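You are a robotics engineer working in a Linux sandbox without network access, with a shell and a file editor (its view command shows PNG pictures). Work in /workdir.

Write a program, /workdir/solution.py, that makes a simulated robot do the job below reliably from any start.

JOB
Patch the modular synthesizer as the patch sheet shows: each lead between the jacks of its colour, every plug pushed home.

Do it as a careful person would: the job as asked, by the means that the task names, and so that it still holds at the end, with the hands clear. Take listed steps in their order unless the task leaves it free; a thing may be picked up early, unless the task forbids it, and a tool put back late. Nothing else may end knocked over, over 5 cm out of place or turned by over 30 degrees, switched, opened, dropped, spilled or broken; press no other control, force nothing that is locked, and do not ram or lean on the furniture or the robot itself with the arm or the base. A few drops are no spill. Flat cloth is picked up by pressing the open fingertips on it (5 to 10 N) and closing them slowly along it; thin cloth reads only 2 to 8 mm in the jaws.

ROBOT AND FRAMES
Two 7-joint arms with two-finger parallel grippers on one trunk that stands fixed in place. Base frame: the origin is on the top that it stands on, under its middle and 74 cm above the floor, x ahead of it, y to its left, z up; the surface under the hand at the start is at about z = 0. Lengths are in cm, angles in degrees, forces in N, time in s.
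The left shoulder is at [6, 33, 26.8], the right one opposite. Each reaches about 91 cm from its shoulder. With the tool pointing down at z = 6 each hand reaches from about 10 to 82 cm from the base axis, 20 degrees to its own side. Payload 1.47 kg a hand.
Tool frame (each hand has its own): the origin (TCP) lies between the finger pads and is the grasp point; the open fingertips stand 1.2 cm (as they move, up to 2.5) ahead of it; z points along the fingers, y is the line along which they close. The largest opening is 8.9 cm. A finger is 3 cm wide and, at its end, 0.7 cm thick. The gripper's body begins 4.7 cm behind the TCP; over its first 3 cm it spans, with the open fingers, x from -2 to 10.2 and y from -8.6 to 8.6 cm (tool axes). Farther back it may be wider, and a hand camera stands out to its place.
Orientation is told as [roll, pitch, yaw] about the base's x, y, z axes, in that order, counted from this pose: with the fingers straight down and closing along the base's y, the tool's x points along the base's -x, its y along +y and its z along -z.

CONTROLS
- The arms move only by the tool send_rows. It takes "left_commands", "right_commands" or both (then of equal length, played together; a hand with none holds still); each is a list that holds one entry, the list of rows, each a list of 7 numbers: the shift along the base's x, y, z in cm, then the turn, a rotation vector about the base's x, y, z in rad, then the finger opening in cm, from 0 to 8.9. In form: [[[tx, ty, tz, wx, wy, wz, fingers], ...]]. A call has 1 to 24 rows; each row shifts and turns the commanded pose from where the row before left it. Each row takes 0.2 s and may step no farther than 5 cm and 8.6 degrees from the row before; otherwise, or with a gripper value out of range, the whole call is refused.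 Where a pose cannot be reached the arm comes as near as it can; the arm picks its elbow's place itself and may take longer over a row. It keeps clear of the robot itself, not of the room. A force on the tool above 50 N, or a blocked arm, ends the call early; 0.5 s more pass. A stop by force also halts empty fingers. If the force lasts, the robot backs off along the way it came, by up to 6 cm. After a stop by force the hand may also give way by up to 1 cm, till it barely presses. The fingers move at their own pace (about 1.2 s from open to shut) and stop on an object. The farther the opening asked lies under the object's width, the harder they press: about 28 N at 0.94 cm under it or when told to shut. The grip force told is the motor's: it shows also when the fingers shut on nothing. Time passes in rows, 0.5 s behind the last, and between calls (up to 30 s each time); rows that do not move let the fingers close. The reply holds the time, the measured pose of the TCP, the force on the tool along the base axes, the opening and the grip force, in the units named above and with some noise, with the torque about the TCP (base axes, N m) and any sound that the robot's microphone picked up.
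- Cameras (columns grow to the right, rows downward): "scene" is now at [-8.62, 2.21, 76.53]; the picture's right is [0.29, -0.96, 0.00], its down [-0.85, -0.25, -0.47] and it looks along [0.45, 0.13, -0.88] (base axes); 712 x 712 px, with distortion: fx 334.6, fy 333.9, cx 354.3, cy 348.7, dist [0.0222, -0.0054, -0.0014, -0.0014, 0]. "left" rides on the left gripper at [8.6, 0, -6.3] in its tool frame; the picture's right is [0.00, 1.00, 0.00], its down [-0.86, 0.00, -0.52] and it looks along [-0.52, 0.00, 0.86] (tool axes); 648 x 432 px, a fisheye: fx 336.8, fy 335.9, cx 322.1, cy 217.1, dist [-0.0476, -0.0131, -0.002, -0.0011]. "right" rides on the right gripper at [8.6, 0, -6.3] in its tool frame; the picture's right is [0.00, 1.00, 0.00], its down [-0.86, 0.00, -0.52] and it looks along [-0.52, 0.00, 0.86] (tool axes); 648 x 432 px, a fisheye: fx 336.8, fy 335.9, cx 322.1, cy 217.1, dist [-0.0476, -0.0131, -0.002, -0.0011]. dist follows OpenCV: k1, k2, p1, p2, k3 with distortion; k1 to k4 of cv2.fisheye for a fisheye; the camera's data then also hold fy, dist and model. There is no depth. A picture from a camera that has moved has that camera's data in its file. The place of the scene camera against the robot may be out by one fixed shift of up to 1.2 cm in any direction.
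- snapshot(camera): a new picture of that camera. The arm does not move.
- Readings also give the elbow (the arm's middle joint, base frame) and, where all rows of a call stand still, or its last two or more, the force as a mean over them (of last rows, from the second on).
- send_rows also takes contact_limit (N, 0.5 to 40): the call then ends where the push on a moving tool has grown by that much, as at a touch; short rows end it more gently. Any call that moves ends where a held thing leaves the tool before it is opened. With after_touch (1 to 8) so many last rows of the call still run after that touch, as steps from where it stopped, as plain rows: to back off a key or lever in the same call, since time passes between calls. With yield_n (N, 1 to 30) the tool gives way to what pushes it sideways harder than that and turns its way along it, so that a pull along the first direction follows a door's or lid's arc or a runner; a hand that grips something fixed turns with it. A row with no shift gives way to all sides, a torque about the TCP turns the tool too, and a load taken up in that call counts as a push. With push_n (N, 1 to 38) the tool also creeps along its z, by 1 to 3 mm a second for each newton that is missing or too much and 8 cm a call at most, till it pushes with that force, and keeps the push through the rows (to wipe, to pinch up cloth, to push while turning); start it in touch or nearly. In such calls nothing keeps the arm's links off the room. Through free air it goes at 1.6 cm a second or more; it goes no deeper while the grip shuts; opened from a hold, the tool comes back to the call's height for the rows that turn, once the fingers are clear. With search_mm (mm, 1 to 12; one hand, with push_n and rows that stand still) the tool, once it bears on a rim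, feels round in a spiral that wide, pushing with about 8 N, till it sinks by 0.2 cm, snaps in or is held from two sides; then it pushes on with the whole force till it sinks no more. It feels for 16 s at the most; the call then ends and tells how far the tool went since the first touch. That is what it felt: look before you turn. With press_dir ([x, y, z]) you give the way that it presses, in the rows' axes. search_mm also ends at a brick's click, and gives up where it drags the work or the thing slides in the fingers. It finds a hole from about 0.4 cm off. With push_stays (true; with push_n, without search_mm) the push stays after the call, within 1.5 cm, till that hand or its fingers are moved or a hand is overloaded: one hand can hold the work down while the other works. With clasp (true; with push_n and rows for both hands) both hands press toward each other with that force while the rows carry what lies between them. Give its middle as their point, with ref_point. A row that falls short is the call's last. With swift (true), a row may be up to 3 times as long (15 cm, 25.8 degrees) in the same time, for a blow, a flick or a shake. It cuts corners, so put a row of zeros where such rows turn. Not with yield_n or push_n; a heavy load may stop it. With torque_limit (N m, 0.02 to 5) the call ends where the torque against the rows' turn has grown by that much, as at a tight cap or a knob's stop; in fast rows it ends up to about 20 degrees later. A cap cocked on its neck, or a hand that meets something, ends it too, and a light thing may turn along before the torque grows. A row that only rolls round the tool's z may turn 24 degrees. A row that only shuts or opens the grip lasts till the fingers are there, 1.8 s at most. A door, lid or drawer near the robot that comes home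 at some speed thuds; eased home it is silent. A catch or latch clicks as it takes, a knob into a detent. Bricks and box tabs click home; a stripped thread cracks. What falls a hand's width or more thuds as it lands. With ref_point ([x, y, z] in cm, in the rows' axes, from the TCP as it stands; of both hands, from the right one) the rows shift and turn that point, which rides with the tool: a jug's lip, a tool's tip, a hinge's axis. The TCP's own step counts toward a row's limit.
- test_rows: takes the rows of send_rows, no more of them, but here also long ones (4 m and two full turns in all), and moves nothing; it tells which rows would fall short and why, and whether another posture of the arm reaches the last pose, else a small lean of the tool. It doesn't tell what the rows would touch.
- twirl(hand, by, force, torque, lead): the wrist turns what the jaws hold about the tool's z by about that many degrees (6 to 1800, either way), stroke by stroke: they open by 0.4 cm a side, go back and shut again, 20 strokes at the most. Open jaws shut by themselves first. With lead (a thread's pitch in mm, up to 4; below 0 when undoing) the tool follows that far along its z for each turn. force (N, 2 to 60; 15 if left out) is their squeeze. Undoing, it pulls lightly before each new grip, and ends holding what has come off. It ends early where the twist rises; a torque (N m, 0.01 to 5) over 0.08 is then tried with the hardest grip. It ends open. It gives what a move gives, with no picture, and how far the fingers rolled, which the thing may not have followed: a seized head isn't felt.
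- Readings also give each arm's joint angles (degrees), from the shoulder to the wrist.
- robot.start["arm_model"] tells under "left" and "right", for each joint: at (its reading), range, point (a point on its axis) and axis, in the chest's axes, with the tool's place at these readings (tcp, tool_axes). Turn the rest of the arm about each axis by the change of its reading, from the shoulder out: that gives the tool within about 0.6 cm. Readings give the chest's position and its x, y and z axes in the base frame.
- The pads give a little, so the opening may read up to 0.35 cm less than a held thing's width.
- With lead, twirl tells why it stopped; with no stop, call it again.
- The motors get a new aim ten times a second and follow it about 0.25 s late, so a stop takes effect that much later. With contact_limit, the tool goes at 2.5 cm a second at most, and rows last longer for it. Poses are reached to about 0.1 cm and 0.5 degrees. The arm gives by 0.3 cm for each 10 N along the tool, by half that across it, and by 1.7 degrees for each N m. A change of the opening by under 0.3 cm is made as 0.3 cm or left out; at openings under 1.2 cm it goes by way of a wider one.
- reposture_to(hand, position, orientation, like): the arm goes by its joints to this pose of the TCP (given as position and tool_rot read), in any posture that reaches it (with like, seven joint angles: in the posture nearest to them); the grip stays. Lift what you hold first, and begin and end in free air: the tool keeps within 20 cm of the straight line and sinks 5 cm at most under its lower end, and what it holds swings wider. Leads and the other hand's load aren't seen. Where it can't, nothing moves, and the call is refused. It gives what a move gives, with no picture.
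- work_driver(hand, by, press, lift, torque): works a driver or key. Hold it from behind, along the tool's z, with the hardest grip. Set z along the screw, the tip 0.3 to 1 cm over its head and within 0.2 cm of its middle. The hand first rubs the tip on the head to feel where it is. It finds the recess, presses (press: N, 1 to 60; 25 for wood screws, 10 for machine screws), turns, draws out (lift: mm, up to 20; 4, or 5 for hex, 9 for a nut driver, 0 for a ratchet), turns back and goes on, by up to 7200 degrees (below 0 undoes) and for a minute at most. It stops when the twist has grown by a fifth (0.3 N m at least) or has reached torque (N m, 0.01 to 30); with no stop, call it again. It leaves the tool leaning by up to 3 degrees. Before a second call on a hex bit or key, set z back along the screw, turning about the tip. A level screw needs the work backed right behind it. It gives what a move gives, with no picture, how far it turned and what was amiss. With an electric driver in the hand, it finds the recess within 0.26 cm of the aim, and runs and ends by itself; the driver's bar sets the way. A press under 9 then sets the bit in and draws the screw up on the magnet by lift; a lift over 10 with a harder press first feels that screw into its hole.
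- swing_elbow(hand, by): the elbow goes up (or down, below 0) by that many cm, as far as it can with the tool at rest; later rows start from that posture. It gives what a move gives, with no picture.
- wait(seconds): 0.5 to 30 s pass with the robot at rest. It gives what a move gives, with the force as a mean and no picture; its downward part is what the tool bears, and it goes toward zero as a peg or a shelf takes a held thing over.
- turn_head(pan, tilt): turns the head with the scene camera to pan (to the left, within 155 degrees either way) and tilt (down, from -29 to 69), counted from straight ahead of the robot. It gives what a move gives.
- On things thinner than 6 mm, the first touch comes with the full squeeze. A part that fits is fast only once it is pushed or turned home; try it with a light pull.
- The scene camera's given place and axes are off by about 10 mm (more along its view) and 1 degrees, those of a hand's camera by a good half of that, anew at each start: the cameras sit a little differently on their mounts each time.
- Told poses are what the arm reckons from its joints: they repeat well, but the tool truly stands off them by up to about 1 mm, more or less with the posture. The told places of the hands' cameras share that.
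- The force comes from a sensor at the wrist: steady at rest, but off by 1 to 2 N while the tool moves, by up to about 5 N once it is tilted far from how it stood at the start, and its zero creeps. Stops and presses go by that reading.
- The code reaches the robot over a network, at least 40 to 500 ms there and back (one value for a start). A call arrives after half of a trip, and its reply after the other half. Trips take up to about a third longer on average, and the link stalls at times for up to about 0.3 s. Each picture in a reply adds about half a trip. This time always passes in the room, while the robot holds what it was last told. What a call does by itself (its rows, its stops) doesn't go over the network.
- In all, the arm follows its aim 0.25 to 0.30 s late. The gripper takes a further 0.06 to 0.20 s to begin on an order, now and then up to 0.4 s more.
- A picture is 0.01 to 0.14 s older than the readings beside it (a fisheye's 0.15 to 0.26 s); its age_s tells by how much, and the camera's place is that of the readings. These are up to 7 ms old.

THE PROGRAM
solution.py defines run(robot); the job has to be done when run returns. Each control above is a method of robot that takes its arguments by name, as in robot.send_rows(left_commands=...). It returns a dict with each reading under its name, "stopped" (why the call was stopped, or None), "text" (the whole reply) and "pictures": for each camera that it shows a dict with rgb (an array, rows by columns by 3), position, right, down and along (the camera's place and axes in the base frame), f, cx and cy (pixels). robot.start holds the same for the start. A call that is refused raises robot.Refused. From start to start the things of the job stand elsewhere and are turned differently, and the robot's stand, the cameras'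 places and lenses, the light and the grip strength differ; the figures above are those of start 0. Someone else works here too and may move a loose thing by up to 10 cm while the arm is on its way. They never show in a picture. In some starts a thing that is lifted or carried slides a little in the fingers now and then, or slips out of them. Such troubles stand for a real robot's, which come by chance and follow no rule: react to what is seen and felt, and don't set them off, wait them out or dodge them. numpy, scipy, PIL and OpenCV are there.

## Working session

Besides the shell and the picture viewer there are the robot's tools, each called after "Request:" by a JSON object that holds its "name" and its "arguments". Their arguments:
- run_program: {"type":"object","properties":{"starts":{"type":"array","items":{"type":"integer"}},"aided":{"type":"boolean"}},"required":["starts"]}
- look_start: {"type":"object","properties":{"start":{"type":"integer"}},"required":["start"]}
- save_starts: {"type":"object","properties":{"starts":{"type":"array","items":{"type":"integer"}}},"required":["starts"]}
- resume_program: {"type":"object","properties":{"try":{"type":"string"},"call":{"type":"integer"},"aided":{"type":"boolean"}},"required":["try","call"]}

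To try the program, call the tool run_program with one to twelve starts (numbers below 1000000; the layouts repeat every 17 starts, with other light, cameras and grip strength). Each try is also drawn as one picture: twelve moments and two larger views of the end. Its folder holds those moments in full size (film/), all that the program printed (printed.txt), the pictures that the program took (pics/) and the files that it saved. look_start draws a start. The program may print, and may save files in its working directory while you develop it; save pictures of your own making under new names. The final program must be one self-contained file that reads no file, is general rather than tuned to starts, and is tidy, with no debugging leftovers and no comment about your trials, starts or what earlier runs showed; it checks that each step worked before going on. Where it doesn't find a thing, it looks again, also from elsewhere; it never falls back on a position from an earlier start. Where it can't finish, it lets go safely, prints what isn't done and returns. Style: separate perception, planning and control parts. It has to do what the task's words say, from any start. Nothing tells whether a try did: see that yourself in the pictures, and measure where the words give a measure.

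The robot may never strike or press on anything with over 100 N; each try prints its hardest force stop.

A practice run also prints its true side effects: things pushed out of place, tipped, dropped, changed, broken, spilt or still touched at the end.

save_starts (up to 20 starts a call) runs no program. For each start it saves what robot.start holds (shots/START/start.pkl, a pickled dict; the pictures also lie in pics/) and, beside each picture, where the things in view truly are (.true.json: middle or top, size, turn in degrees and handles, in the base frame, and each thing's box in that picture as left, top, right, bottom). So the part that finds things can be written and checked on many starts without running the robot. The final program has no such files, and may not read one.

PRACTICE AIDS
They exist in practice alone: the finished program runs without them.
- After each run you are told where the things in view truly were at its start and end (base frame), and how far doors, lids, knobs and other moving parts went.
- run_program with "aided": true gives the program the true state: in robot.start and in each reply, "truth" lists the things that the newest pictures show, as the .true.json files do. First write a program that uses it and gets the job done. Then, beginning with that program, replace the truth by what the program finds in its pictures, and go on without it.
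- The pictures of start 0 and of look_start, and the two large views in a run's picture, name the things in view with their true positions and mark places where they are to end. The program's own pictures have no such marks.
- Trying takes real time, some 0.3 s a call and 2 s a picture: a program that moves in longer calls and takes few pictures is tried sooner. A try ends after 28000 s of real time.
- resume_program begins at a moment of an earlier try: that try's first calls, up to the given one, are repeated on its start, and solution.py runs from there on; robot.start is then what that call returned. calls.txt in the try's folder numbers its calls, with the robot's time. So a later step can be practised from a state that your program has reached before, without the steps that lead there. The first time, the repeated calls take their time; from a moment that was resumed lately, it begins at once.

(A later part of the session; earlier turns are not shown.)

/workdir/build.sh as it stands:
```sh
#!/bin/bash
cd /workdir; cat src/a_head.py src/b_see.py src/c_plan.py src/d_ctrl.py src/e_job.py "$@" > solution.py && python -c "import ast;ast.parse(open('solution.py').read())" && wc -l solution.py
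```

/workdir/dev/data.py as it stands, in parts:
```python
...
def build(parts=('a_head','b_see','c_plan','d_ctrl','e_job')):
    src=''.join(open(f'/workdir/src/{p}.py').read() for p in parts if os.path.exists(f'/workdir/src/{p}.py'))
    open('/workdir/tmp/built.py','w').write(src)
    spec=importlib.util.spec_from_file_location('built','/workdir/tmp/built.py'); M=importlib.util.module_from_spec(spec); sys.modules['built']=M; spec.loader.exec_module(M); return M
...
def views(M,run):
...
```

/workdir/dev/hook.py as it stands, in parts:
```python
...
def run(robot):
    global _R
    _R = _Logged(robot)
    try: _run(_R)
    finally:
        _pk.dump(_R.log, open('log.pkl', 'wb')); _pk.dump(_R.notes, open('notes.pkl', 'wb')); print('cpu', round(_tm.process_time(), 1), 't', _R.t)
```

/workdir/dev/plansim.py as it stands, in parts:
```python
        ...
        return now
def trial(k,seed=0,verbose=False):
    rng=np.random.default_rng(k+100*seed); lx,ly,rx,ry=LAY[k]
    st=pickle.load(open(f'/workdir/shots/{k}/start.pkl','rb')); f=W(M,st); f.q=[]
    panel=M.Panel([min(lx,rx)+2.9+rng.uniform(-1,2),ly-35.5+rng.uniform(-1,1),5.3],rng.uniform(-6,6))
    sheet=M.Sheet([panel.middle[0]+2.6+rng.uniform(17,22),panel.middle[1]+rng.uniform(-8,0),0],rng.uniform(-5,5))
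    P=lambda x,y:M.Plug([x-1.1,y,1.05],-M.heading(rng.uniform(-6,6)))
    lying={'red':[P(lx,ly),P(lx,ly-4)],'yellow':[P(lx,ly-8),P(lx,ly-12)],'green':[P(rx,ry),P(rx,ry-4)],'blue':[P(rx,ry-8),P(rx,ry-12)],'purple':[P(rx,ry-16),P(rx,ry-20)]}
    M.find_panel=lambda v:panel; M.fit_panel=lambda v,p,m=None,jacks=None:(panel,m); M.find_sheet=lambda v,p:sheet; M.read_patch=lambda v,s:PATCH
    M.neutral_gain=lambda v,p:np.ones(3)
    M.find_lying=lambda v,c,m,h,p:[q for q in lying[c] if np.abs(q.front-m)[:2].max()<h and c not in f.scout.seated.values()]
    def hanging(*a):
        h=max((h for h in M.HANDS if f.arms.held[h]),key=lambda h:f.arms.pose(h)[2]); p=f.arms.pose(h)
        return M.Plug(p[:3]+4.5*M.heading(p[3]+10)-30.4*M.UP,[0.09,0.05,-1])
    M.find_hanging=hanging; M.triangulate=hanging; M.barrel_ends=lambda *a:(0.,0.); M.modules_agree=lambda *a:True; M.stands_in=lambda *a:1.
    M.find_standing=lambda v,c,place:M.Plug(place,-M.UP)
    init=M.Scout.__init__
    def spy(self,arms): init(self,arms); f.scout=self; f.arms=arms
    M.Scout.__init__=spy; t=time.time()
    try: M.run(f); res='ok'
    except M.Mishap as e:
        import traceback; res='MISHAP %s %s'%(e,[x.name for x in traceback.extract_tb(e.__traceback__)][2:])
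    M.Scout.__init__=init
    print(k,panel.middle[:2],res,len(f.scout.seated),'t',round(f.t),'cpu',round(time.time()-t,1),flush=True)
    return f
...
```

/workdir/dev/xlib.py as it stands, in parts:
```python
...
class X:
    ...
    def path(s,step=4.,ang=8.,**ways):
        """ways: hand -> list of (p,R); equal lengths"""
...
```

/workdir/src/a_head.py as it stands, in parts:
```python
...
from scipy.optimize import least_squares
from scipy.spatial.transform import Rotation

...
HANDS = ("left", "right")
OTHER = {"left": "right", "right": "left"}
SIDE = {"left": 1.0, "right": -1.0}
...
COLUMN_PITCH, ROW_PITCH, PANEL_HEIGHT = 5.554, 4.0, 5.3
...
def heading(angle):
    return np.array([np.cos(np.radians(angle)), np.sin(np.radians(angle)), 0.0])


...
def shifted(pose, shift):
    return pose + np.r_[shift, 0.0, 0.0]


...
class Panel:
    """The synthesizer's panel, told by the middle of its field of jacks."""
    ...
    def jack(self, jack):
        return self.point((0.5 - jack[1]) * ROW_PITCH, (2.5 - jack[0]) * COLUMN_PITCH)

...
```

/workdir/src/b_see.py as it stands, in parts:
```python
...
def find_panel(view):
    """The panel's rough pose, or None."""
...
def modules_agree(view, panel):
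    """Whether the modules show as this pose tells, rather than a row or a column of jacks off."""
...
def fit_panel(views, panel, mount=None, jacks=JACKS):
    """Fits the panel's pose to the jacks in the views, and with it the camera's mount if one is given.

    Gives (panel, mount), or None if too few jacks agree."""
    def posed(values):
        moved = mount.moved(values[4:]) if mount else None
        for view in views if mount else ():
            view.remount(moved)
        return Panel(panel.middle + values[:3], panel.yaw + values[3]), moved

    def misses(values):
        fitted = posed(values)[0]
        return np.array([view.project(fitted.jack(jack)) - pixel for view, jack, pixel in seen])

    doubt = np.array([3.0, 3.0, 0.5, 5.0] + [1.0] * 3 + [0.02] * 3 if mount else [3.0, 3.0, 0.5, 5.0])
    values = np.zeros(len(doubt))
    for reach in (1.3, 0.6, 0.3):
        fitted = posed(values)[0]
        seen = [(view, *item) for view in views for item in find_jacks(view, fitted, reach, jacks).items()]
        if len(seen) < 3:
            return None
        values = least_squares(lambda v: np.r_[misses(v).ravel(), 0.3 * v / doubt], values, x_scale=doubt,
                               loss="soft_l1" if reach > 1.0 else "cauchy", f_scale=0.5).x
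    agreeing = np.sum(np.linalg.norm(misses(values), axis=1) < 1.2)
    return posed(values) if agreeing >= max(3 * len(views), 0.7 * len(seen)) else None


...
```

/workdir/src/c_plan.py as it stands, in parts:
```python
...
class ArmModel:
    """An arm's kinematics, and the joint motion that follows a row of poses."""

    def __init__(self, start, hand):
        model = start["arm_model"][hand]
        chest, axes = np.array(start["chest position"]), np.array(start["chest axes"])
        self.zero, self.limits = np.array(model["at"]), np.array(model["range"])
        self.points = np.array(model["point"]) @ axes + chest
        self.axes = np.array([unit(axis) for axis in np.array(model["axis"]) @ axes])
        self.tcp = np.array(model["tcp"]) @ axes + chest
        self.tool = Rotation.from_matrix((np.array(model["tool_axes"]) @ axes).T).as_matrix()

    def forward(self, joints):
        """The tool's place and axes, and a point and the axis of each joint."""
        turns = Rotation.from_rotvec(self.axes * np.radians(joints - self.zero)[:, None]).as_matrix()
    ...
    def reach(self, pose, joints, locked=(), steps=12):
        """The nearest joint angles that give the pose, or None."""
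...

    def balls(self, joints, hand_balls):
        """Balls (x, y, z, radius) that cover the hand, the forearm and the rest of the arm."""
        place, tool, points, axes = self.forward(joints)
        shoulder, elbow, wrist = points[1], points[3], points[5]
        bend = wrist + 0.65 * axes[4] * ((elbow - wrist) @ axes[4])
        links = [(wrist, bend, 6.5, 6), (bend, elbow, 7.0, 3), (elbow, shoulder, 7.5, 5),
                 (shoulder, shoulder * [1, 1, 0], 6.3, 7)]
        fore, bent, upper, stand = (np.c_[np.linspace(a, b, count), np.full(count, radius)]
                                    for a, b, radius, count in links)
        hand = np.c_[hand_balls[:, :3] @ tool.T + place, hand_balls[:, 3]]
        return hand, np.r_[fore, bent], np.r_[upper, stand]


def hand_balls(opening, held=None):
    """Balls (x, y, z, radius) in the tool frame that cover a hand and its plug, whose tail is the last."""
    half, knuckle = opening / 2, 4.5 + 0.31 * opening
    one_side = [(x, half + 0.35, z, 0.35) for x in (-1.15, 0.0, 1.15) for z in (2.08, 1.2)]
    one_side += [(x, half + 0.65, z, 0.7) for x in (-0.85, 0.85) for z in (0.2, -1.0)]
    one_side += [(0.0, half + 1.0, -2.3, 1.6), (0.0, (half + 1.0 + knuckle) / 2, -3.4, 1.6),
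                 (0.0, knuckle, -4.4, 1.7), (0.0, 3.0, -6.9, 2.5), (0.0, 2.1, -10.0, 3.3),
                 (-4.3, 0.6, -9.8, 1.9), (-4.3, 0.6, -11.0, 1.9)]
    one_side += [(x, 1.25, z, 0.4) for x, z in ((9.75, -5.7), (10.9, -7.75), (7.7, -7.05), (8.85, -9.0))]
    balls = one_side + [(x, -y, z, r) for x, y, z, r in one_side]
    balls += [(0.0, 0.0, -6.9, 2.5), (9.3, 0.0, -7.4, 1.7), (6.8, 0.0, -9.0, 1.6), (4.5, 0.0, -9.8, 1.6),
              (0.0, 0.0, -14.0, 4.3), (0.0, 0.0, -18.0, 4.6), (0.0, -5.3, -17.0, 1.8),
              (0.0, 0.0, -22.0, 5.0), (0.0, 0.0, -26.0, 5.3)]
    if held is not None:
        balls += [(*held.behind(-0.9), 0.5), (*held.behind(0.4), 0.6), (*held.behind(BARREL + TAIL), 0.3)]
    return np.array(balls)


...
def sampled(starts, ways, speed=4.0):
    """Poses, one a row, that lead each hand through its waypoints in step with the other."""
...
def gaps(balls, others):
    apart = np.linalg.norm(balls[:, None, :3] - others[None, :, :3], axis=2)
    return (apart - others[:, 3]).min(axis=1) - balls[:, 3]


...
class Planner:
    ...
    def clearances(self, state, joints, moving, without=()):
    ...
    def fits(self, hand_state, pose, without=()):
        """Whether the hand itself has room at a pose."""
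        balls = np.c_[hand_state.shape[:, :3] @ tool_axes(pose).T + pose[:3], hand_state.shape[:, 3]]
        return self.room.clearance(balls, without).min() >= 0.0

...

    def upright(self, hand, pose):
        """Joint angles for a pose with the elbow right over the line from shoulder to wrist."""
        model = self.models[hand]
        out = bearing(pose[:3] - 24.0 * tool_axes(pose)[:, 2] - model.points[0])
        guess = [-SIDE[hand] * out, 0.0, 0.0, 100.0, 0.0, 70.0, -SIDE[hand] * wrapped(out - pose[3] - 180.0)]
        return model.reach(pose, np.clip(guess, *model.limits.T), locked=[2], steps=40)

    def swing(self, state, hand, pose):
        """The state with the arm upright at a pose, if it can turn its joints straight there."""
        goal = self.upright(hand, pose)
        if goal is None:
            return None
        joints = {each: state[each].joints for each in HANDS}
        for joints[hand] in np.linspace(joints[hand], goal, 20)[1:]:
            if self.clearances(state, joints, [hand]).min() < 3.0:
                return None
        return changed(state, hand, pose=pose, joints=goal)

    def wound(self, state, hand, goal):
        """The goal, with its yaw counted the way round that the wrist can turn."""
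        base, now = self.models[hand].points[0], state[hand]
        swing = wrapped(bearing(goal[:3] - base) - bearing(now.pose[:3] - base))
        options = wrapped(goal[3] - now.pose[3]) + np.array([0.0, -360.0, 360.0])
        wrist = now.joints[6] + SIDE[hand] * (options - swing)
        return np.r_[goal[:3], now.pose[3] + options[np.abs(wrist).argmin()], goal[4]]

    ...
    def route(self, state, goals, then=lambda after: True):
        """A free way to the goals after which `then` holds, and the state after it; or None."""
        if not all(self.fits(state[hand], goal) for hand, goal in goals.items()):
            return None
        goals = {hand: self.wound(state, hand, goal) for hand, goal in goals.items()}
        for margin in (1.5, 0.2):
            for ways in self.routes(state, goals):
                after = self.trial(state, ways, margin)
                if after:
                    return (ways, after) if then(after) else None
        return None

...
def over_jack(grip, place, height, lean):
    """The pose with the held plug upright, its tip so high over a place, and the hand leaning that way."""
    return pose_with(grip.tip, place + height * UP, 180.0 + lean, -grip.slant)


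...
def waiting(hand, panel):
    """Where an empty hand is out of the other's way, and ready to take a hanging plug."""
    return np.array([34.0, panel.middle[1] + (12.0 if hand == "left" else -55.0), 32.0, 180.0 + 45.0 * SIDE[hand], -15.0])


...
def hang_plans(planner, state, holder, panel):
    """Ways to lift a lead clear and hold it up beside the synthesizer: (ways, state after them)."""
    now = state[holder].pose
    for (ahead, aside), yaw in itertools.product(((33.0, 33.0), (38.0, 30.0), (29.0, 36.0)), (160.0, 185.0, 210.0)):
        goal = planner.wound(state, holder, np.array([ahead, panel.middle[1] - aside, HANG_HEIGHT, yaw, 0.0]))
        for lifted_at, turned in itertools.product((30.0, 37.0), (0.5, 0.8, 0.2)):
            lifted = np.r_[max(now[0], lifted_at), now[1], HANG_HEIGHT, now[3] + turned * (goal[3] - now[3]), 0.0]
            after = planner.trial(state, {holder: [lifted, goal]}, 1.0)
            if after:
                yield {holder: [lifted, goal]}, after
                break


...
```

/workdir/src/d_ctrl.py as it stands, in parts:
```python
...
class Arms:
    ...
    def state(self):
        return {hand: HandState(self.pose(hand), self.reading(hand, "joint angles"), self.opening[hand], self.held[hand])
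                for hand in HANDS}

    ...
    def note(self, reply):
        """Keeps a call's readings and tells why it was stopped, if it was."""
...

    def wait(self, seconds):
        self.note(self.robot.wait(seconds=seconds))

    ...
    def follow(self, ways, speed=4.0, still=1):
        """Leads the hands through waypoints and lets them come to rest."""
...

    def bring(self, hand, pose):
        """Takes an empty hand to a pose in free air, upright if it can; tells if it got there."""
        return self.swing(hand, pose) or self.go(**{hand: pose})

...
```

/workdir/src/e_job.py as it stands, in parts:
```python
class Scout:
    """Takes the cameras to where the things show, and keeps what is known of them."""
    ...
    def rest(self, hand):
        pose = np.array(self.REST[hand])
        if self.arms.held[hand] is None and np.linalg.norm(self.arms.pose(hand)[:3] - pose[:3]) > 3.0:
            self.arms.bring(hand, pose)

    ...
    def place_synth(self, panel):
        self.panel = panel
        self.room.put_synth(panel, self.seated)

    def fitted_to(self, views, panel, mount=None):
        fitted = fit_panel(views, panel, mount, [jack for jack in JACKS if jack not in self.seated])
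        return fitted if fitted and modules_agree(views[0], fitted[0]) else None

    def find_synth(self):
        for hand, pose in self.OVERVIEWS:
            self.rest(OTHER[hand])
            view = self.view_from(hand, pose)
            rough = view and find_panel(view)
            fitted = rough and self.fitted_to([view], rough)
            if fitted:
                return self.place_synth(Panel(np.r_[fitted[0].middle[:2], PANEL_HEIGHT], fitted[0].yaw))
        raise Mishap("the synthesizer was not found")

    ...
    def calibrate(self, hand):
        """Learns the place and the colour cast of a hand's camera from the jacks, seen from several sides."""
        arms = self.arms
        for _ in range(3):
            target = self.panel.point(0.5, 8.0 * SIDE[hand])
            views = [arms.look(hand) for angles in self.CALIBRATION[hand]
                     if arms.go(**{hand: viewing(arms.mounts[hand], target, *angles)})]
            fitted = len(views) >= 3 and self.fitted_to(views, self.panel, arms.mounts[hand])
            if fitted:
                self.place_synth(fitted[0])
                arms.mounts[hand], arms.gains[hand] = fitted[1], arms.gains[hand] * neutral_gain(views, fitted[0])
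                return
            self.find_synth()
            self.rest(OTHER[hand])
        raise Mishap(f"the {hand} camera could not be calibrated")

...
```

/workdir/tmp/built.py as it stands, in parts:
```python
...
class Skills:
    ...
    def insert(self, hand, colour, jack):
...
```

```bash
        for make_room in (lambda: None, lambda: arms.bring(taker, waiting(taker, panel)), lambda: self.scout.rest(taker)):
            make_room()
            plans = (ways for ways, after in hang_plans(self.planner, arms.state(), holder, panel)
                     if take_plan(self.planner, after, taker, free_plug(after[holder].pose, arms.held[holder])))
            plans = list(itertools.islice(plans, skip + 1))
            if plans:
                return arms.follow(plans[-1], still=0)
        raise Mishap("no place was found to hold the lead up")

    def take_other_end(self, holder, colour, skip):
        arms, taker, grip = self.arms, OTHER[holder], upright_grip()
        self.hang(holder, skip)
        plug = free_plug(arms.pose(holder), arms.held[holder])
        plan = take_plan(self.planner, arms.state(), taker, plug)
        if plan is None:
            raise Mishap(f"the {taker} hand cannot get at the free {colour} plug")
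        yaw, approach = plan
        arms.approach(taker, TAKE_OPENING, approach)
        views = [arms.look(taker)]
        plug = find_hanging(views[0], colour, plug.behind(BARREL / 2), 10.0)
        if plug and arms.go(**{taker: toward_hanging(grasp_pose(Plug(plug.front, -UP), grip, yaw))[1]}):
            views.append(arms.look(taker))
        plug = len(views) == 2 and triangulate(views, colour, plug)
        if not plug:
            raise Mishap(f"the free {colour} plug does not show hanging still")
        arms.lead(taker, toward_hanging(grasp_pose(plug, grip, yaw))[2:], 2.0)
        self.close_on(taker, colour, plug)
        self.check_grip(taker, colour, arms.look(taker))

    def let_go(self, hand):
        """Lets one of a lead's two held plugs go, so that it hangs from the other hand."""
        arms, keeper = self.arms, OTHER[hand]
        spot = np.array([34.0, self.scout.panel.middle[1] - 33.0, 0.0])
        for height, drop in ((36.0, 0.0), (40.0, 14.0)):
            arms.go(**{keeper: np.r_[spot + height * UP, 180.0 + 20.0 * SIDE[keeper], 0.0],
                       hand: np.r_[spot + [0.0, 16.0 * SIDE[hand], height - drop], 180.0 + 40.0 * SIDE[hand], -20.0]})
        arms.fingers(hand, 4.5)
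        arms.go(**{hand: shifted(arms.pose(hand), [0.0, 10.0 * SIDE[hand], 6.0])})

    def lay_down(self, hand):
        """Lowers a held lead onto the table beside the synthesizer, or as far as it can, and lets it go."""
        arms = self.arms
        pose = np.r_[self.scout.panel.point(2.0, -30.0)[:2], 36.0, 180.0 + 20.0 * SIDE[hand], 0.0]
        if arms.go(**{hand: pose}):
            arms.go(**{hand: shifted(pose, [4.0, -6.0, -29.0])})
        arms.touch(hand, -4.5 * UP, 0.4, 3.0)
        arms.fingers(hand, 4.5)
        arms.go(**{hand: shifted(arms.pose(hand), 15.0 * UP)})

    # ---- Plugging in

    def enter(self, hand, place):
        """Tries the pin at the jack and round it till it sinks in."""
        arms = self.arms
        arms.nudge(hand, place + 0.7 * UP - arms.plug(hand).tip)
        for offset in search_offsets(arms.pose(hand)[3]):
            arms.nudge(hand, place + offset + 0.35 * UP - arms.plug(hand).tip)
            arms.touch(hand, -1.1 * UP, 0.16, 6.0)
            if place[2] - arms.plug(hand).tip[2] > 0.3:
                return
            arms.nudge(hand, 0.5 * UP)
        raise Mishap("the pin did not find its jack")

    def push(self, hand):
        """Pushes in small steps, giving way to side forces; tells if the plug snapped in."""
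        arms, force, since = self.arms, np.zeros(3), len(self.arms.sounds)
        zero = arms.reading(hand, "ft_force")
        for _ in range(10):
            arms.nudge(hand, np.r_[0.025 * force[:2], -0.45 if force[2] < 5.0 else -0.27])
            force = arms.reading(hand, "ft_force") - zero
            if arms.heard("snap", since) or force[2] > 26.0:
                break
        arms.nudge(hand, 0.04 * force[2] * UP)
        return arms.heard("snap", since)

    def push_home(self, hand, colour, place):
        """Pushes the plug home, with a new grip higher up if it slides in the fingers."""
        arms = self.arms
        for _ in range(2):
            if self.push(hand):
                return
            arms.fingers(hand, RELEASE_OPENING)
            plug = Plug(place + 0.5 * UP, -UP)
            arms.lead(hand, [grasp_pose(plug, upright_grip(), arms.pose(hand)[3])], 1.0)
            self.close_on(hand, colour, plug)
        if not self.push(hand):
            raise Mishap(f"the {colour} plug did not snap in")

    def insert(self, hand, colour, jack):
        arms, scout, partner = self.arms, self.scout, OTHER[hand]
        ways = insertion_plan(self.planner, arms.state(), hand, scout.panel.jack(jack))
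        if ways is None:
            raise Mishap(f"the {hand} hand cannot get the {colour} plug to its jack")
        arms.follow(ways)
        view = arms.look(hand)
        self.check_grip(hand, colour, view)
        if not is_usable(arms.held[hand]):
            return
        if not scout.confirm_panel(view):
            raise PanelLost("the jacks do not show where they were")
        self.enter(hand, scout.panel.jack(jack))
        self.push_home(hand, colour, scout.panel.jack(jack))
        scout.seated[jack] = colour
        scout.place_synth(scout.panel)
        arms.fingers(hand, RELEASE_OPENING)
        pose = backed(arms.pose(hand), 5.0)
        poses = [pose, shifted(pose, [2.0, 5.0 * SIDE[hand], 14.0])]
        if arms.held[partner]:
            poses.append(shifted(poses[1], [0.0, 18.0 * SIDE[hand], 4.0]))
        while len(poses) > 1 and not self.planner.trial(arms.state(), {hand: poses}, without=[jack]):
            poses.pop()
        arms.lead(hand, poses, still=0)


class PanelLost(Mishap):
    """The synthesizer does not stand where it stood."""


class Job:
    """Patches lead after lead, choosing each next step by what the hands hold and what is home."""

    def __init__(self, robot):
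        self.planner = Planner(robot.start)
        self.arms = Arms(robot, self.planner)
        self.scout = Scout(self.arms)
        self.skills = Skills(self.arms, self.scout)
        self.patch = {}

    def holding(self):
        return [hand for hand in HANDS if self.arms.held[hand]]

    def empty_jacks(self, colour):
        """From the right to the left, the nearer row first."""
        return sorted((jack for jack in self.patch[colour] if jack not in self.scout.seated), reverse=True)

    def step(self, colour, failures):
        holding, empty = self.holding(), self.empty_jacks(colour)
        usable = [hand for hand in holding if is_usable(self.arms.held[hand])]
        home = [jack for jack in self.patch[colour] if jack not in empty]
        self.planner.anchor = self.scout.panel.jack(home[0]) + (BARREL + TAIL) * UP if home else None
        if len(usable) == len(empty):
            self.skills.insert(usable[-1], colour, empty[0])
        elif len(holding) == 2:
            self.skills.let_go(next(hand for hand in holding if hand not in usable))
        elif home:
            self.skills.unplug(OTHER[holding[0]] if holding else "right", colour, home[0])
        elif holding:
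            self.scout.last_seen[colour] = self.arms.pose(holding[0])[:3]
            self.skills.take_other_end(holding[0], colour, failures % 3)
        else:
            self.skills.pick(colour, max(0, failures - 1) % 6)

    def recover(self, mishap):
        """Lifts the hands clear of the work, and finds the synthesizer again if it has moved."""
        self.arms.wait(1.0)
        for hand in HANDS:
            if self.arms.pose(hand)[2] < 14.0:
                self.arms.lead(hand, [shifted(self.arms.pose(hand), 7.0 * UP)], 1.5)
        if isinstance(mishap, PanelLost):
            if len(self.holding()) == 2:
                self.skills.let_go("right")
            self.scout.find_synth()

    def patch_lead(self, colour):
        failures, mishap = 0, None
        for _ in range(14):
            if not self.empty_jacks(colour):
                break
            try:
                if mishap:
                    pending, mishap = mishap, None
                    self.recover(pending)
                self.step(colour, failures)
            except Mishap as error:
                print(f"{colour}: {error}")
                failures, mishap = failures + 1, error
        self.planner.anchor = None

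    def do(self):
        self.patch = self.scout.survey()
        for colour in lead_order(self.patch):
            self.patch_lead(colour)
            if self.empty_jacks(colour):
                return
        print("missing", self.scout.missing())
        for hand in HANDS:
            self.scout.rest(hand)


def run(robot):
    Job(robot).do()
E
sed -i "s/'held_ends'/'barrel_ends', 'modules_agree', 'stands_in'/" dev/hook.py
python - <<'E'
s=open('/workdir/dev/plansim.py').read()
s=s.replace("M.held_ends=lambda *a:(0.,0.)","M.barrel_ends=lambda *a:(0.,0.); M.modules_agree=lambda *a:True; M.stands_in=lambda *a:1.")
s=s.replace("M.fit_panel=lambda v,p,m=None,jacks=None","M.fit_panel=lambda v,p,m=None,jacks=None").replace("tip[2]<3.9","tip[2]<3.95")
open('/workdir/dev/plansim.py','w').write(s)
E
timeout 550 python dev/plansim.py
```

```text
missing set()
0 [23.2 21.5] ok 10 t 387 cpu 20.3
missing set()
1 [18.  32.8] ok 10 t 376 cpu 22.1
```

```bash
cd /workdir && cat > tmp/v4.py <<'E'
import sys,cProfile,pstats; sys.path.insert(0,'dev')
import plansim
cProfile.run('plansim.trial(int(sys.argv[1]))','tmp/prof')
pstats.Stats('tmp/prof').sort_stats('cumtime').print_stats(22)
E
timeout 200 python tmp/v4.py 0 | cut -c1-150 | tail -28; cat > tmp/v5.py <<'E'
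import sys,signal,traceback; sys.path.insert(0,'dev')
import plansim
def h(*a): traceback.print_stack(limit=12); sys.exit()
signal.signal(signal.SIGALRM,h); signal.alarm(30)
plansim.trial(int(sys.argv[1]))
E
python tmp/v5.py 2 2>&1 | grep -v '^    ' | tail
```

```text
   Ordered by: cumulative time
   List reduced from 388 to 22 due to restriction <22>

   ncalls  tottime  percall  cumtime  percall filename:lineno(function)
        1    0.000    0.000   32.419   32.419 {built-in method builtins.exec}
        1    0.000    0.000   32.419   32.419 <string>:1(<module>)
        1    0.001    0.001   32.418   32.418 /workdir/dev/plansim.py:24(trial)
        1    0.000    0.000   32.407   32.407 /workdir/tmp/built.py:1536(run)
        1    0.001    0.001   32.403   32.403 /workdir/tmp/built.py:1525(do)
        5    0.000    0.000   30.536    6.107 /workdir/tmp/built.py:1510(patch_lead)
       20    0.019    0.001   30.535    1.527 /workdir/tmp/built.py:1482(step)
      207    0.165    0.001   27.906    0.135 /workdir/tmp/built.py:743(trial)
        5    0.001    0.000   25.918    5.184 /workdir/tmp/built.py:1356(take_other_end)
        5    0.001    0.000   24.180    4.836 /workdir/tmp/built.py:1344(hang)
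       12    0.000    0.000   23.668    1.972 /workdir/tmp/built.py:1349(<genexpr>)
       12    0.004    0.000   22.613    1.884 /workdir/tmp/built.py:930(hang_plans)
     5495    0.346    0.000   17.174    0.003 /workdir/tmp/built.py:725(clearances)
     6090    2.827    0.000   13.356    0.002 /workdir/tmp/built.py:598(reach)
    10990    0.826    0.000   11.001    0.001 /workdir/tmp/built.py:618(balls)
    27697    6.064    0.000    6.529    0.000 /workdir/tmp/built.py:587(forward)
    54950    0.403    0.000    6.316    0.000 /workdir/tmp/built.py:625(<genexpr>)
       48    0.002    0.000    4.706    0.098 /workdir/tmp/built.py:804(route)
       10    0.001    0.000    3.507    0.351 /workdir/tmp/built.py:1435(insert)
    11178    1.295    0.000    2.971    0.000 /workdir/tmp/built.py:699(gaps)


  File "/workdir/tmp/built.py", line 1528, in do
  File "/workdir/tmp/built.py", line 1519, in patch_lead
  File "/workdir/tmp/built.py", line 1488, in step
  File "/workdir/tmp/built.py", line 1437, in insert
  File "/workdir/tmp/built.py", line 983, in insertion_plan
  File "/workdir/tmp/built.py", line 811, in route
  File "/workdir/tmp/built.py", line 753, in trial
  File "/workdir/tmp/built.py", line 731, in clearances
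  File "/workdir/tmp/built.py", line 680, in clearance
  File "/workdir/tmp/v5.py", line 3, in h
```

```bash
cd /workdir && cat > tmp/u4.py <<'E'
import sys,time; sys.path.insert(0,'dev')
from data import *
M=build(); np.set_printoptions(precision=2,suppress=True,linewidth=200)
for run in sorted(glob.glob('runs/013_*')):
    V,mounts,log=views(M,run); sc,v=V
    t=time.time(); P=M.find_panel(v); t1=time.time()
    r=M.fit_panel([v],P); t2=time.time(); print(run,P.middle,P.yaw,round(t1-t,2),'fit',r and (r[0].middle,round(r[0].yaw,1)),round(t2-t1,2),M.modules_agree(v,r[0]))
E
python tmp/u4.py; python - <<'E'
s=open('/workdir/src/c_plan.py').read()
old=s[s.index('    def balls(self, joints, hand_balls):'):s.index('def hand_balls(')]
new='''    def balls(self, joints, shape):
        """Balls (x, y, z, radius) that cover the hand, the forearm and the rest of the arm."""
        place, tool, points, axes = self.forward(joints)
        shoulder, elbow, wrist = points[1], points[3], points[5]
        bend = wrist + 0.65 * axes[4] * ((elbow - wrist) @ axes[4])
        corners = np.array([wrist, bend, elbow, shoulder, shoulder * [1.0, 1.0, 0.0]])
        link, share, radius = self.LINK_BALLS
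        arm = np.column_stack([corners[link] + share[:, None] * (corners[link + 1] - corners[link]), radius])
        return np.column_stack([shape[:, :3] @ tool.T + place, shape[:, 3]]), arm[link < 2], arm[link >= 2]


'''
s=s.replace(old,new)
s=s.replace('''joint motion that follows a row of poses."""
''','''joint motion that follows a row of poses."""

    # For each ball on the arm, from the wrist to the stand: its link, how far along that it is, and its radius.
    LINK_BALLS = (np.repeat(np.arange(4), (6, 3, 5, 7)), np.concatenate([np.linspace(0, 1, n) for n in (6, 3, 5, 7)]),
                  np.repeat([6.5, 7.0, 7.5, 6.3], (6, 3, 5, 7)))
''',1)
s=s.replace('''    apart = np.linalg.norm(balls[:, None, :3] - others[None, :, :3], axis=2)
    return (apart - others[:, 3])''','''    return (cdist(balls[:, :3], others[:, :3]) - others[:, 3])''')
s=s.replace('''    def upright(self, hand, pose):
        """Joint angles for a pose with the elbow right over the line from shoulder to wrist."""''','''    def upright(self, hand, pose, locked=(2,)):
        """Joint angles for a pose with the elbow over the line from shoulder to wrist, or None."""''').replace('locked=[2], steps=40','locked, steps=40')
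s=s.replace('''    def swing(self, state, hand, pose):''','''    def promising(self, state, goals):
        """Whether the hands could be at the goals at all."""
        if not all(self.fits(state[hand], goal) for hand, goal in goals.items()):
            return False
        joints = {hand: self.upright(hand, goals[hand], ()) if hand in goals else state[hand].joints for hand in HANDS}
        return all(each is not None for each in joints.values()) and self.clearances(state, joints, goals).min() > -3.0

    def swing(self, state, hand, pose):''')
s=s.replace('''        if not all(self.fits(state[hand], goal) for hand, goal in goals.items()):
            return None
        goals''','''        if not self.promising(state, goals):
            return None
        goals''')
s=s.replace('''HANG_HEIGHT, yaw, 0.0]))
        for lifted_at''','''HANG_HEIGHT, yaw, 0.0]))
        if not planner.promising(state, {holder: goal}):
            continue
        for lifted_at''')
open('/workdir/src/c_plan.py','w').write(s)
s=open('/workdir/src/a_head.py').read()
s=s.replace('from scipy.spatial.transform','from scipy.spatial.distance import cdist\nfrom scipy.spatial.transform')
open('/workdir/src/a_head.py','w').write(s)
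s=open('/workdir/src/e_job.py').read()
old=s[s.index("        poses = [pose, shifted(pose, [2.0, 5.0"):s.index("class PanelLost")]
new='''        poses = [pose, shifted(pose, [2.0, 5.0 * SIDE[hand], 14.0])]
        if arms.held[partner]:
            poses.append(self.planner.wound(arms.state(), hand, waiting(hand, scout.panel)))
        while len(poses) > 1 and not self.planner.trial(arms.state(), {hand: poses}, without=[jack]):
            poses.pop()
        arms.follow({hand: poses}, still=0)


'''
s=s.replace(old,new)
open('/workdir/src/e_job.py','w').write(s)
s=open('/workdir/dev/plansim.py').read()
s=s.replace("min(lx,rx)+2.9+rng.uniform(-1,2)","max(17.5,min(lx,rx)+3.5+rng.uniform(-1.5,2))")
s=s.replace("    M.Scout.__init__=spy; t=time.time()","    M.Scout.__init__=spy; t=time.time(); M.print=lambda *a:(a[0]=='missing' or print('   ',*a),a[0]=='missing' or strict and (_ for _ in ()).throw(KeyboardInterrupt))")
s=s.replace("def trial(k,seed=0,verbose=False)","def trial(k,seed=0,strict=True)").replace("    except M.Mishap as e:","    except KeyboardInterrupt: res='FAILED'\n    except M.Mishap as e:")
open('/workdir/dev/plansim.py','w').write(s)
E
(timeout 550 python dev/plansim.py 0 1 2 3 4 5 6 7 8 > tmp/p1.txt & timeout 550 python dev/plansim.py 9 10 11 12 13 14 15 16 > tmp/p2.txt; wait; cat tmp/p1.txt tmp/p2.txt)
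```

```text
runs/013_start0 [24.43 22.47  5.3 ] 2.0 0.97 fit (array([24.55, 22.22,  5.97]), np.float64(2.1)) 0.72 True
0 [23.6 21.5] ok 10 t 385 cpu 19.1
1 [18.4 32.8] ok 10 t 379 cpu 8.9
2 [17.5 31.6] ok 10 t 381 cpu 8.2
    red: the right hand cannot get the red plug to its jack
3 [28.  26.5] FAILED 6 t 268 cpu 24.4
    yellow: the right hand cannot get the yellow plug to its jack
4 [20.4 22. ] FAILED 4 t 203 cpu 26.3
    red: the right hand cannot get the red plug to its jack
5 [20.5 27.6] FAILED 6 t 266 cpu 25.7
6 [19.6 31.6] ok 10 t 384 cpu 6.3
    red: the right hand cannot get the red plug to its jack
7 [24.  27.8] FAILED 6 t 268 cpu 20.7
    red: the right hand cannot get the red plug to its jack
8 [23.8 28. ] FAILED 6 t 266 cpu 24.5
9 [30.7 26.6] ok 10 t 378 cpu 7.7
10 [31.  31.4] ok 10 t 389 cpu 7.8
11 [22.6 31.8] ok 10 t 382 cpu 6.7
    red: the right hand cannot get the red plug to its jack
12 [23.6 22.9] FAILED 6 t 268 cpu 38.2
    red: the right hand cannot get the red plug to its jack
13 [20.7 27.7] FAILED 6 t 273 cpu 21.8
14 [25.5 31.7] ok 10 t 388 cpu 5.5
    red: the right hand cannot get the red plug to its jack
15 [25.  27.6] FAILED 6 t 267 cpu 23.1
    red: the right hand cannot get the red plug to its jack
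16 [24.7 26.9] FAILED 6 t 268 cpu 24.5Traceback (most recent call last):
  File "/workdir/tmp/u4.py", line 7, in <module>
    r=M.fit_panel([v],P); t2=time.time(); print(run,P.middle,P.yaw,round(t1-t,2),'fit',r and (r[0].middle,round(r[0].yaw,1)),round(t2-t1,2),M.modules_agree(v,r[0]))
                                                                                                                                                              ~^^^
TypeError: 'NoneType' object is not subscriptable
```

```bash
cd /workdir && cat > tmp/v6.py <<'E'
import sys; sys.path.insert(0,'dev')
import plansim; from plansim import M,np
k=int(sys.argv[1]); f=plansim.trial(k); a=f.arms; pl=a.planner; st=a.state()
for h in M.HANDS: print(h,st[h].pose,st[h].joints)
print(pl.models['left'].limits.T)
print([ (round(q[0][2]),round(q[1][2])) for q in f.q[::6]])
place=f.scout.panel.jack((2,1) if len(f.scout.seated)==6 else (3,0))
g={'right':M.over_jack(st['right'].held,place,7,-15),'left':M.over_jack(st['left'].held,place+17*M.heading(90),10,30)}
print(g,pl.promising(st,g)); g={h:pl.wound(st,h,x) for h,x in g.items()}
poses=M.sampled({h:st[h].pose for h in g},{h:[g[h]] for h in g},3.); j={h:st[h].joints for h in g}
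for r in range(len(poses['left'])):
    for h in g: j[h]=pl.models[h].reach(poses[h][r],j[h])
    if any(x is None for x in j.values()): print('unreach',j); break
    c=pl.clearances(st,j,g); P={h:pl.models[h].balls(j[h],st[h].shape) for h in g}
    print(r,j['left'],j['right'],round(c.min(),1),c.argmin(),len(c),[round(M.gaps(P[h][0],P[h][2]).min(),1) for h in g])
E
python tmp/v6.py 3; sed -i 's/M.modules_agree(v,r\[0\])/r and M.modules_agree(v,r[0]),len(M.find_jacks(v,P,1.3))/' tmp/u4.py; python tmp/u4.py
```

```text
    red: the right hand cannot get the red plug to its jack
3 [28.  26.5] FAILED 6 t 268 cpu 21.9
left [  33.    -6.5   46.5 -200.     0. ] [ 26.2   8.7  34.5  68.3  -5.  104.4  39.2]
right [  28.7   -7.4   19.5 -265.   -34.4] [-30.2 -59.1  50.5 156.5  76.   87.   68.1]
[[-175. -116. -175.   -3. -175.  -95. -175.]
 [ 175.  118.  175.  181.  175.  178.  175.]]
[(0, 21), (4, 0), (6, 0), (31, 44), (8, 54), (8, 31), (23, 31), (15, 3), (15, 34), (8, 41), (8, 40), (17, 17), (10, 17), (-1, 17), (31, 40), (-15, 47), (-14, 28), (-14, 28), (-1, 28), (34, 46)]
{'right': array([ 27.2,  28.7,  17.2, 165. , -32. ]), 'left': array([ 27.6,  47.2,  20.1, 210. , -30. ])} True
0 [ 26.2   8.7  34.5  68.3  -5.  104.4  39.2] [-30.2 -59.1  50.5 156.5  76.   87.   68.1] -3.0 360 361 [np.float64(16.9), np.float64(25.8)]
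1 [ 25.    6.9  34.   70.8  -3.7 103.8  38.7] [-30.3 -58.5  51.3 155.8  76.3  86.9  67.7] -2.7 360 361 [np.float64(17.2), np.float64(26.0)]
2 [ 22.4   2.7  32.7  76.6  -0.6 102.3  37.3] [-30.6 -57.   53.3 154.   76.8  86.6  66.8] -1.9 360 361 [np.float64(18.2), np.float64(26.3)]
3 [ 19.6  -2.7  30.5  83.9   3.1 100.7  35.3] [-31.3 -54.8  56.1 151.4  77.5  86.2  65.5] -0.9 360 361 [np.float64(19.6), np.float64(26.6)]
4 [17.6 -7.5 28.1 90.4  5.9 99.8 33.4] [-32.4 -52.7  59.  148.5  77.8  85.8  64.3] 0.2 360 361 [np.float64(21.1), np.float64(26.8)]
5 [ 16.1 -11.6  25.6  96.3   8.   99.1  31.6] [-33.8 -50.6  62.1 145.5  78.   85.4  63.1] 0.3 60 361 [np.float64(22.4), np.float64(26.8)]
6 [ 14.9 -15.4  23.2 101.6   9.5  98.7  29.9] [-35.5 -48.6  65.4 142.4  77.9  85.1  61.9] -0.5 60 361 [np.float64(23.6), np.float64(26.2)]
7 [ 13.8 -18.7  20.7 106.6  10.5  98.5  28.3] [-37.7 -46.8  68.9 139.   77.5  84.7  60.9] -1.1 60 361 [np.float64(24.9), np.float64(25.6)]
8 [ 12.8 -21.6  18.3 111.2  11.1  98.3  26.8] [-40.1 -45.1  72.6 135.6  77.2  84.5  59.9] -1.6 60 361 [np.float64(26.1), np.float64(24.3)]
9 [ 11.7 -24.1  15.9 115.4  11.3  98.2  25.3] [-42.8 -43.7  76.4 132.1  76.8  84.5  58.9] -1.9 60 361 [np.float64(27.0), np.float64(22.8)]
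10 [ 10.5 -26.3  13.4 119.4  11.1  98.1  23.8] [-45.9 -42.7  80.5 128.3  76.3  84.7  58.1] -2.0 60 361 [np.float64(28.0), np.float64(20.8)]
11 [  9.1 -28.1  11.  123.   10.6  98.   22.3] [-49.5 -42.1  84.7 124.3  75.8  85.1  57.2] -1.7 60 361 [np.float64(28.7), np.float64(19.0)]
12 [  7.7 -29.5   8.4 126.2   9.7  97.8  20.8] [-53.2 -42.1  88.9 120.2  75.3  85.9  56.5] -2.2 61 361 [np.float64(29.3), np.float64(17.4)]
13 [  6.1 -30.5   5.9 129.1   8.6  97.5  19.2] [-57.  -42.5  92.9 115.8  75.   87.   55.7] -3.1 61 361 [np.float64(29.8), np.float64(15.9)]
14 [  4.3 -31.1   3.2 131.6   7.3  97.1  17.6] [-60.8 -43.5  96.7 111.2  74.8  88.3  55. ] -3.8 61 361 [np.float64(29.8), np.float64(14.7)]
15 [  2.5 -31.1   0.5 133.8   5.8  96.5  15.9] [-64.6 -44.8 100.1 106.2  74.7  89.9  54.5] -4.0 61 361 [np.float64(29.8), np.float64(13.9)]
16 [  0.5 -30.5  -2.3 135.4   4.1  95.8  14.1] [-68.3 -46.4 103.3 101.   74.7  91.6  54. ] -3.5 61 361 [np.float64(29.9), np.float64(13.3)]
17 [ -1.5 -29.4  -5.2 136.7   2.3  94.9  12.3] [-71.9 -48.2 106.1  95.4  74.8  93.4  53.6] -2.7 61 361 [np.float64(29.9), np.float64(13.1)]
18 [ -3.6 -27.6  -8.1 137.4   0.6  93.9  10.4] [-75.5 -50.3 108.8  89.5  75.   95.2  53.4] -3.0 62 361 [np.float64(29.8), np.float64(13.2)]
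19 [ -5.6 -25.2 -11.  137.5  -1.1  92.7   8.5] [-79.2 -52.5 111.3  83.   75.3  97.1  53.4] -3.2 62 361 [np.float64(29.7), np.float64(13.6)]
20 [ -7.6 -22.2 -14.  137.2  -2.5  91.5   6.5] [-83.2 -55.1 113.7  75.8  75.7  99.1  53.8] -2.6 62 361 [np.float64(29.6), np.float64(14.4)]
21 [ -9.4 -18.5 -16.9 136.2  -3.6  90.1   4.4] [-87.5 -57.9 116.   67.5  76.2 101.1  54.6] -1.2 62 361 [np.float64(29.3), np.float64(15.5)]
22 [-10.7 -15.8 -18.9 135.4  -4.3  89.2   2.9] [-90.9 -60.2 117.6  60.7  76.8 102.6  55.5] 0.2 62 361 [np.float64(29.0), np.float64(16.3)]
23 [-11.2 -14.3 -19.7 134.8  -4.3  88.9   2.2] [-92.4 -61.2 118.3  57.7  77.  103.2  56. ] 0.9 62 361 [np.float64(28.9), np.float64(16.8)]
runs/013_start0 [24.43 22.47  5.3 ] 2.0 0.63 fit (array([24.55, 22.22,  5.97]), np.float64(2.1)) 0.62 True 7
runs/013_start1 [19.16 33.14  5.3 ] -4.0 0.76 fit None 0.23 None 2
runs/013_start14 [24.76 32.76  5.3 ] -2.0 0.76 fit (array([24.9 , 31.95,  6.19]), np.float64(-2.1)) 0.57 True 4
runs/013_start2 [17.67 32.64  5.3 ] 2.0 0.71 fit (array([17.89, 32.9 ,  5.  ]), np.float64(1.2)) 0.67 True 10
runs/013_start4 [18.8  22.34  5.3 ] -4.0 0.74 fit (array([19.04, 22.19,  5.88]), np.float64(-3.2)) 0.61 True 10
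runs/013_start5 [20.68 26.74  5.3 ] 2.0 0.76 fit (array([20.59, 26.71,  5.56]), np.float64(2.5)) 0.58 True 10
```

```bash
cd /workdir && python - <<'E'
s=open('src/c_plan.py').read()
s=s.replace('''    def wound(self, state, hand, goal):''','''    def elbow_rise(self, state, hand):
        """How far the elbow has room to go up with the hand at rest."""
        joints = {each: state[each].joints for each in HANDS}
        needed = np.minimum(self.clearances(state, joints, [hand]) - 0.3, 1.5)
        joints[hand] = self.upright(hand, state[hand].pose)
        if joints[hand] is None or np.any(self.clearances(state, joints, [hand]) < needed):
            return 0.0
        now, raised = (self.models[hand].forward(each)[2][3, 2] for each in (state[hand].joints, joints[hand]))
        return raised - now

    def wound(self, state, hand, goal):''')
open('src/c_plan.py','w').write(s)
s=open('src/d_ctrl.py').read()
s=s.replace('''    def bring(self, hand, pose):''','''    def raise_elbows(self, hands):
        for hand in hands:
            rise = self.planner.elbow_rise(self.state(), hand)
            if rise > 2.0:
                try:
                    self.note(self.robot.swing_elbow(hand=hand, by=float(rise)))
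                except self.robot.Refused:
                    pass

    def bring(self, hand, pose):''')
open('src/d_ctrl.py','w').write(s)
s=open('src/e_job.py').read()
s=s.replace('''            fitted = rough and self.fitted_to([view], rough)
            if fitted:
                return self.place_synth(Panel(np.r_[fitted[0].middle[:2], PANEL_HEIGHT], fitted[0].yaw))
''','''            if rough:
                return self.place_synth(rough)
''')
s=s.replace('''            fitted = len(views) >= 3 and self.fitted_to(views, self.panel, arms.mounts[hand])
''','''            first = self.fitted_to(views[:1], self.panel) if views else None
            rough = Panel(np.r_[first[0].middle[:2], PANEL_HEIGHT], first[0].yaw) if first else self.panel
            fitted = len(views) >= 3 and self.fitted_to(views, rough, arms.mounts[hand])
''')
s=s.replace('''        arms, scout, partner = self.arms, self.scout, OTHER[hand]
        ways =''','''        arms, scout, partner = self.arms, self.scout, OTHER[hand]
        arms.raise_elbows(each for each in HANDS if arms.held[each])
        ways =''')
s=s.replace('''        for make_room in (''','''        arms.raise_elbows([taker])
        for make_room in (''')
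open('src/e_job.py','w').write(s)
s=open('src/b_see.py').read()
s=s.replace("for reach in (1.3, 0.6, 0.3):","for reach in (1.7, 0.7, 0.3):")
open('src/b_see.py','w').write(s)
s=open('dev/fake.py').read()
s=s.replace("    def wait(","""    def swing_elbow(s,hand,by):
        q=np.array(s.now[hand+'_joint angles'],float); e=s.now[hand+'_tool_rot']; pose=np.r_[s.now[hand+'_position'],e[2],e[1]]; m=s.m[hand]
        z=lambda q:m.forward(q)[2][3,2]; z0=z(q)
        for _ in range(200):
            p,t,pts,ax=m.forward(q); n=np.linalg.svd(np.r_[np.cross(ax,p-pts).T,20*ax.T])[2][-1]
            c=[x for x in (m.reach(pose,q+2*n),m.reach(pose,q-2*n)) if x is not None]; b=max(c,key=z)
            if z(b)<=z(q) or z(q)>z0+by: break
            q=b
        s.t+=2; s.now={**s.now,hand+'_joint angles':q.round(1),'text':'','stopped':None}; s.swings=getattr(s,'swings',0)+1; return s.now
    def wait(""")
open('dev/fake.py','w').write(s)
s=open('dev/plansim.py').read()
s=s.replace("'t',round(f.t),","'t',round(f.t),'swings',getattr(f,'swings',0),")
open('dev/plansim.py','w').write(s)
E
cat > dev/allplans.sh <<'E'
cd /workdir; timeout 550 python dev/plansim.py 0 1 2 3 4 5 6 7 8 > tmp/p1.txt 2>&1 & sleep 3; timeout 550 python dev/plansim.py 9 10 11 12 13 14 15 16 > tmp/p2.txt 2>&1; wait; cat tmp/p1.txt tmp/p2.txt
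E
bash dev/allplans.sh
```

```text
0 [23.6 21.5] ok 10 t 389 swings 2 cpu 5.9
1 [18.4 32.8] ok 10 t 379 swings 0 cpu 7.8
2 [17.5 31.6] ok 10 t 381 swings 0 cpu 6.8
3 [28.  26.5] ok 10 t 392 swings 2 cpu 5.7
4 [20.4 22. ] ok 10 t 388 swings 2 cpu 8.4
5 [20.5 27.6] ok 10 t 379 swings 1 cpu 8.2
6 [19.6 31.6] ok 10 t 384 swings 0 cpu 6.2
7 [24.  27.8] ok 10 t 381 swings 1 cpu 8.2
8 [23.8 28. ] ok 10 t 379 swings 1 cpu 7.9
9 [30.7 26.6] ok 10 t 379 swings 1 cpu 5.9
10 [31.  31.4] ok 10 t 391 swings 1 cpu 7.0
11 [22.6 31.8] ok 10 t 382 swings 0 cpu 5.4
12 [23.6 22.9] ok 10 t 387 swings 2 cpu 7.4
13 [20.7 27.7] ok 10 t 386 swings 1 cpu 8.0
14 [25.5 31.7] ok 10 t 390 swings 1 cpu 6.0
15 [25.  27.6] ok 10 t 380 swings 1 cpu 8.3
16 [24.7 26.9] ok 10 t 381 swings 1 cpu 8.2
```

```bash
cd /workdir && ./build.sh dev/hook.py
```

```text
1627 solution.py
```

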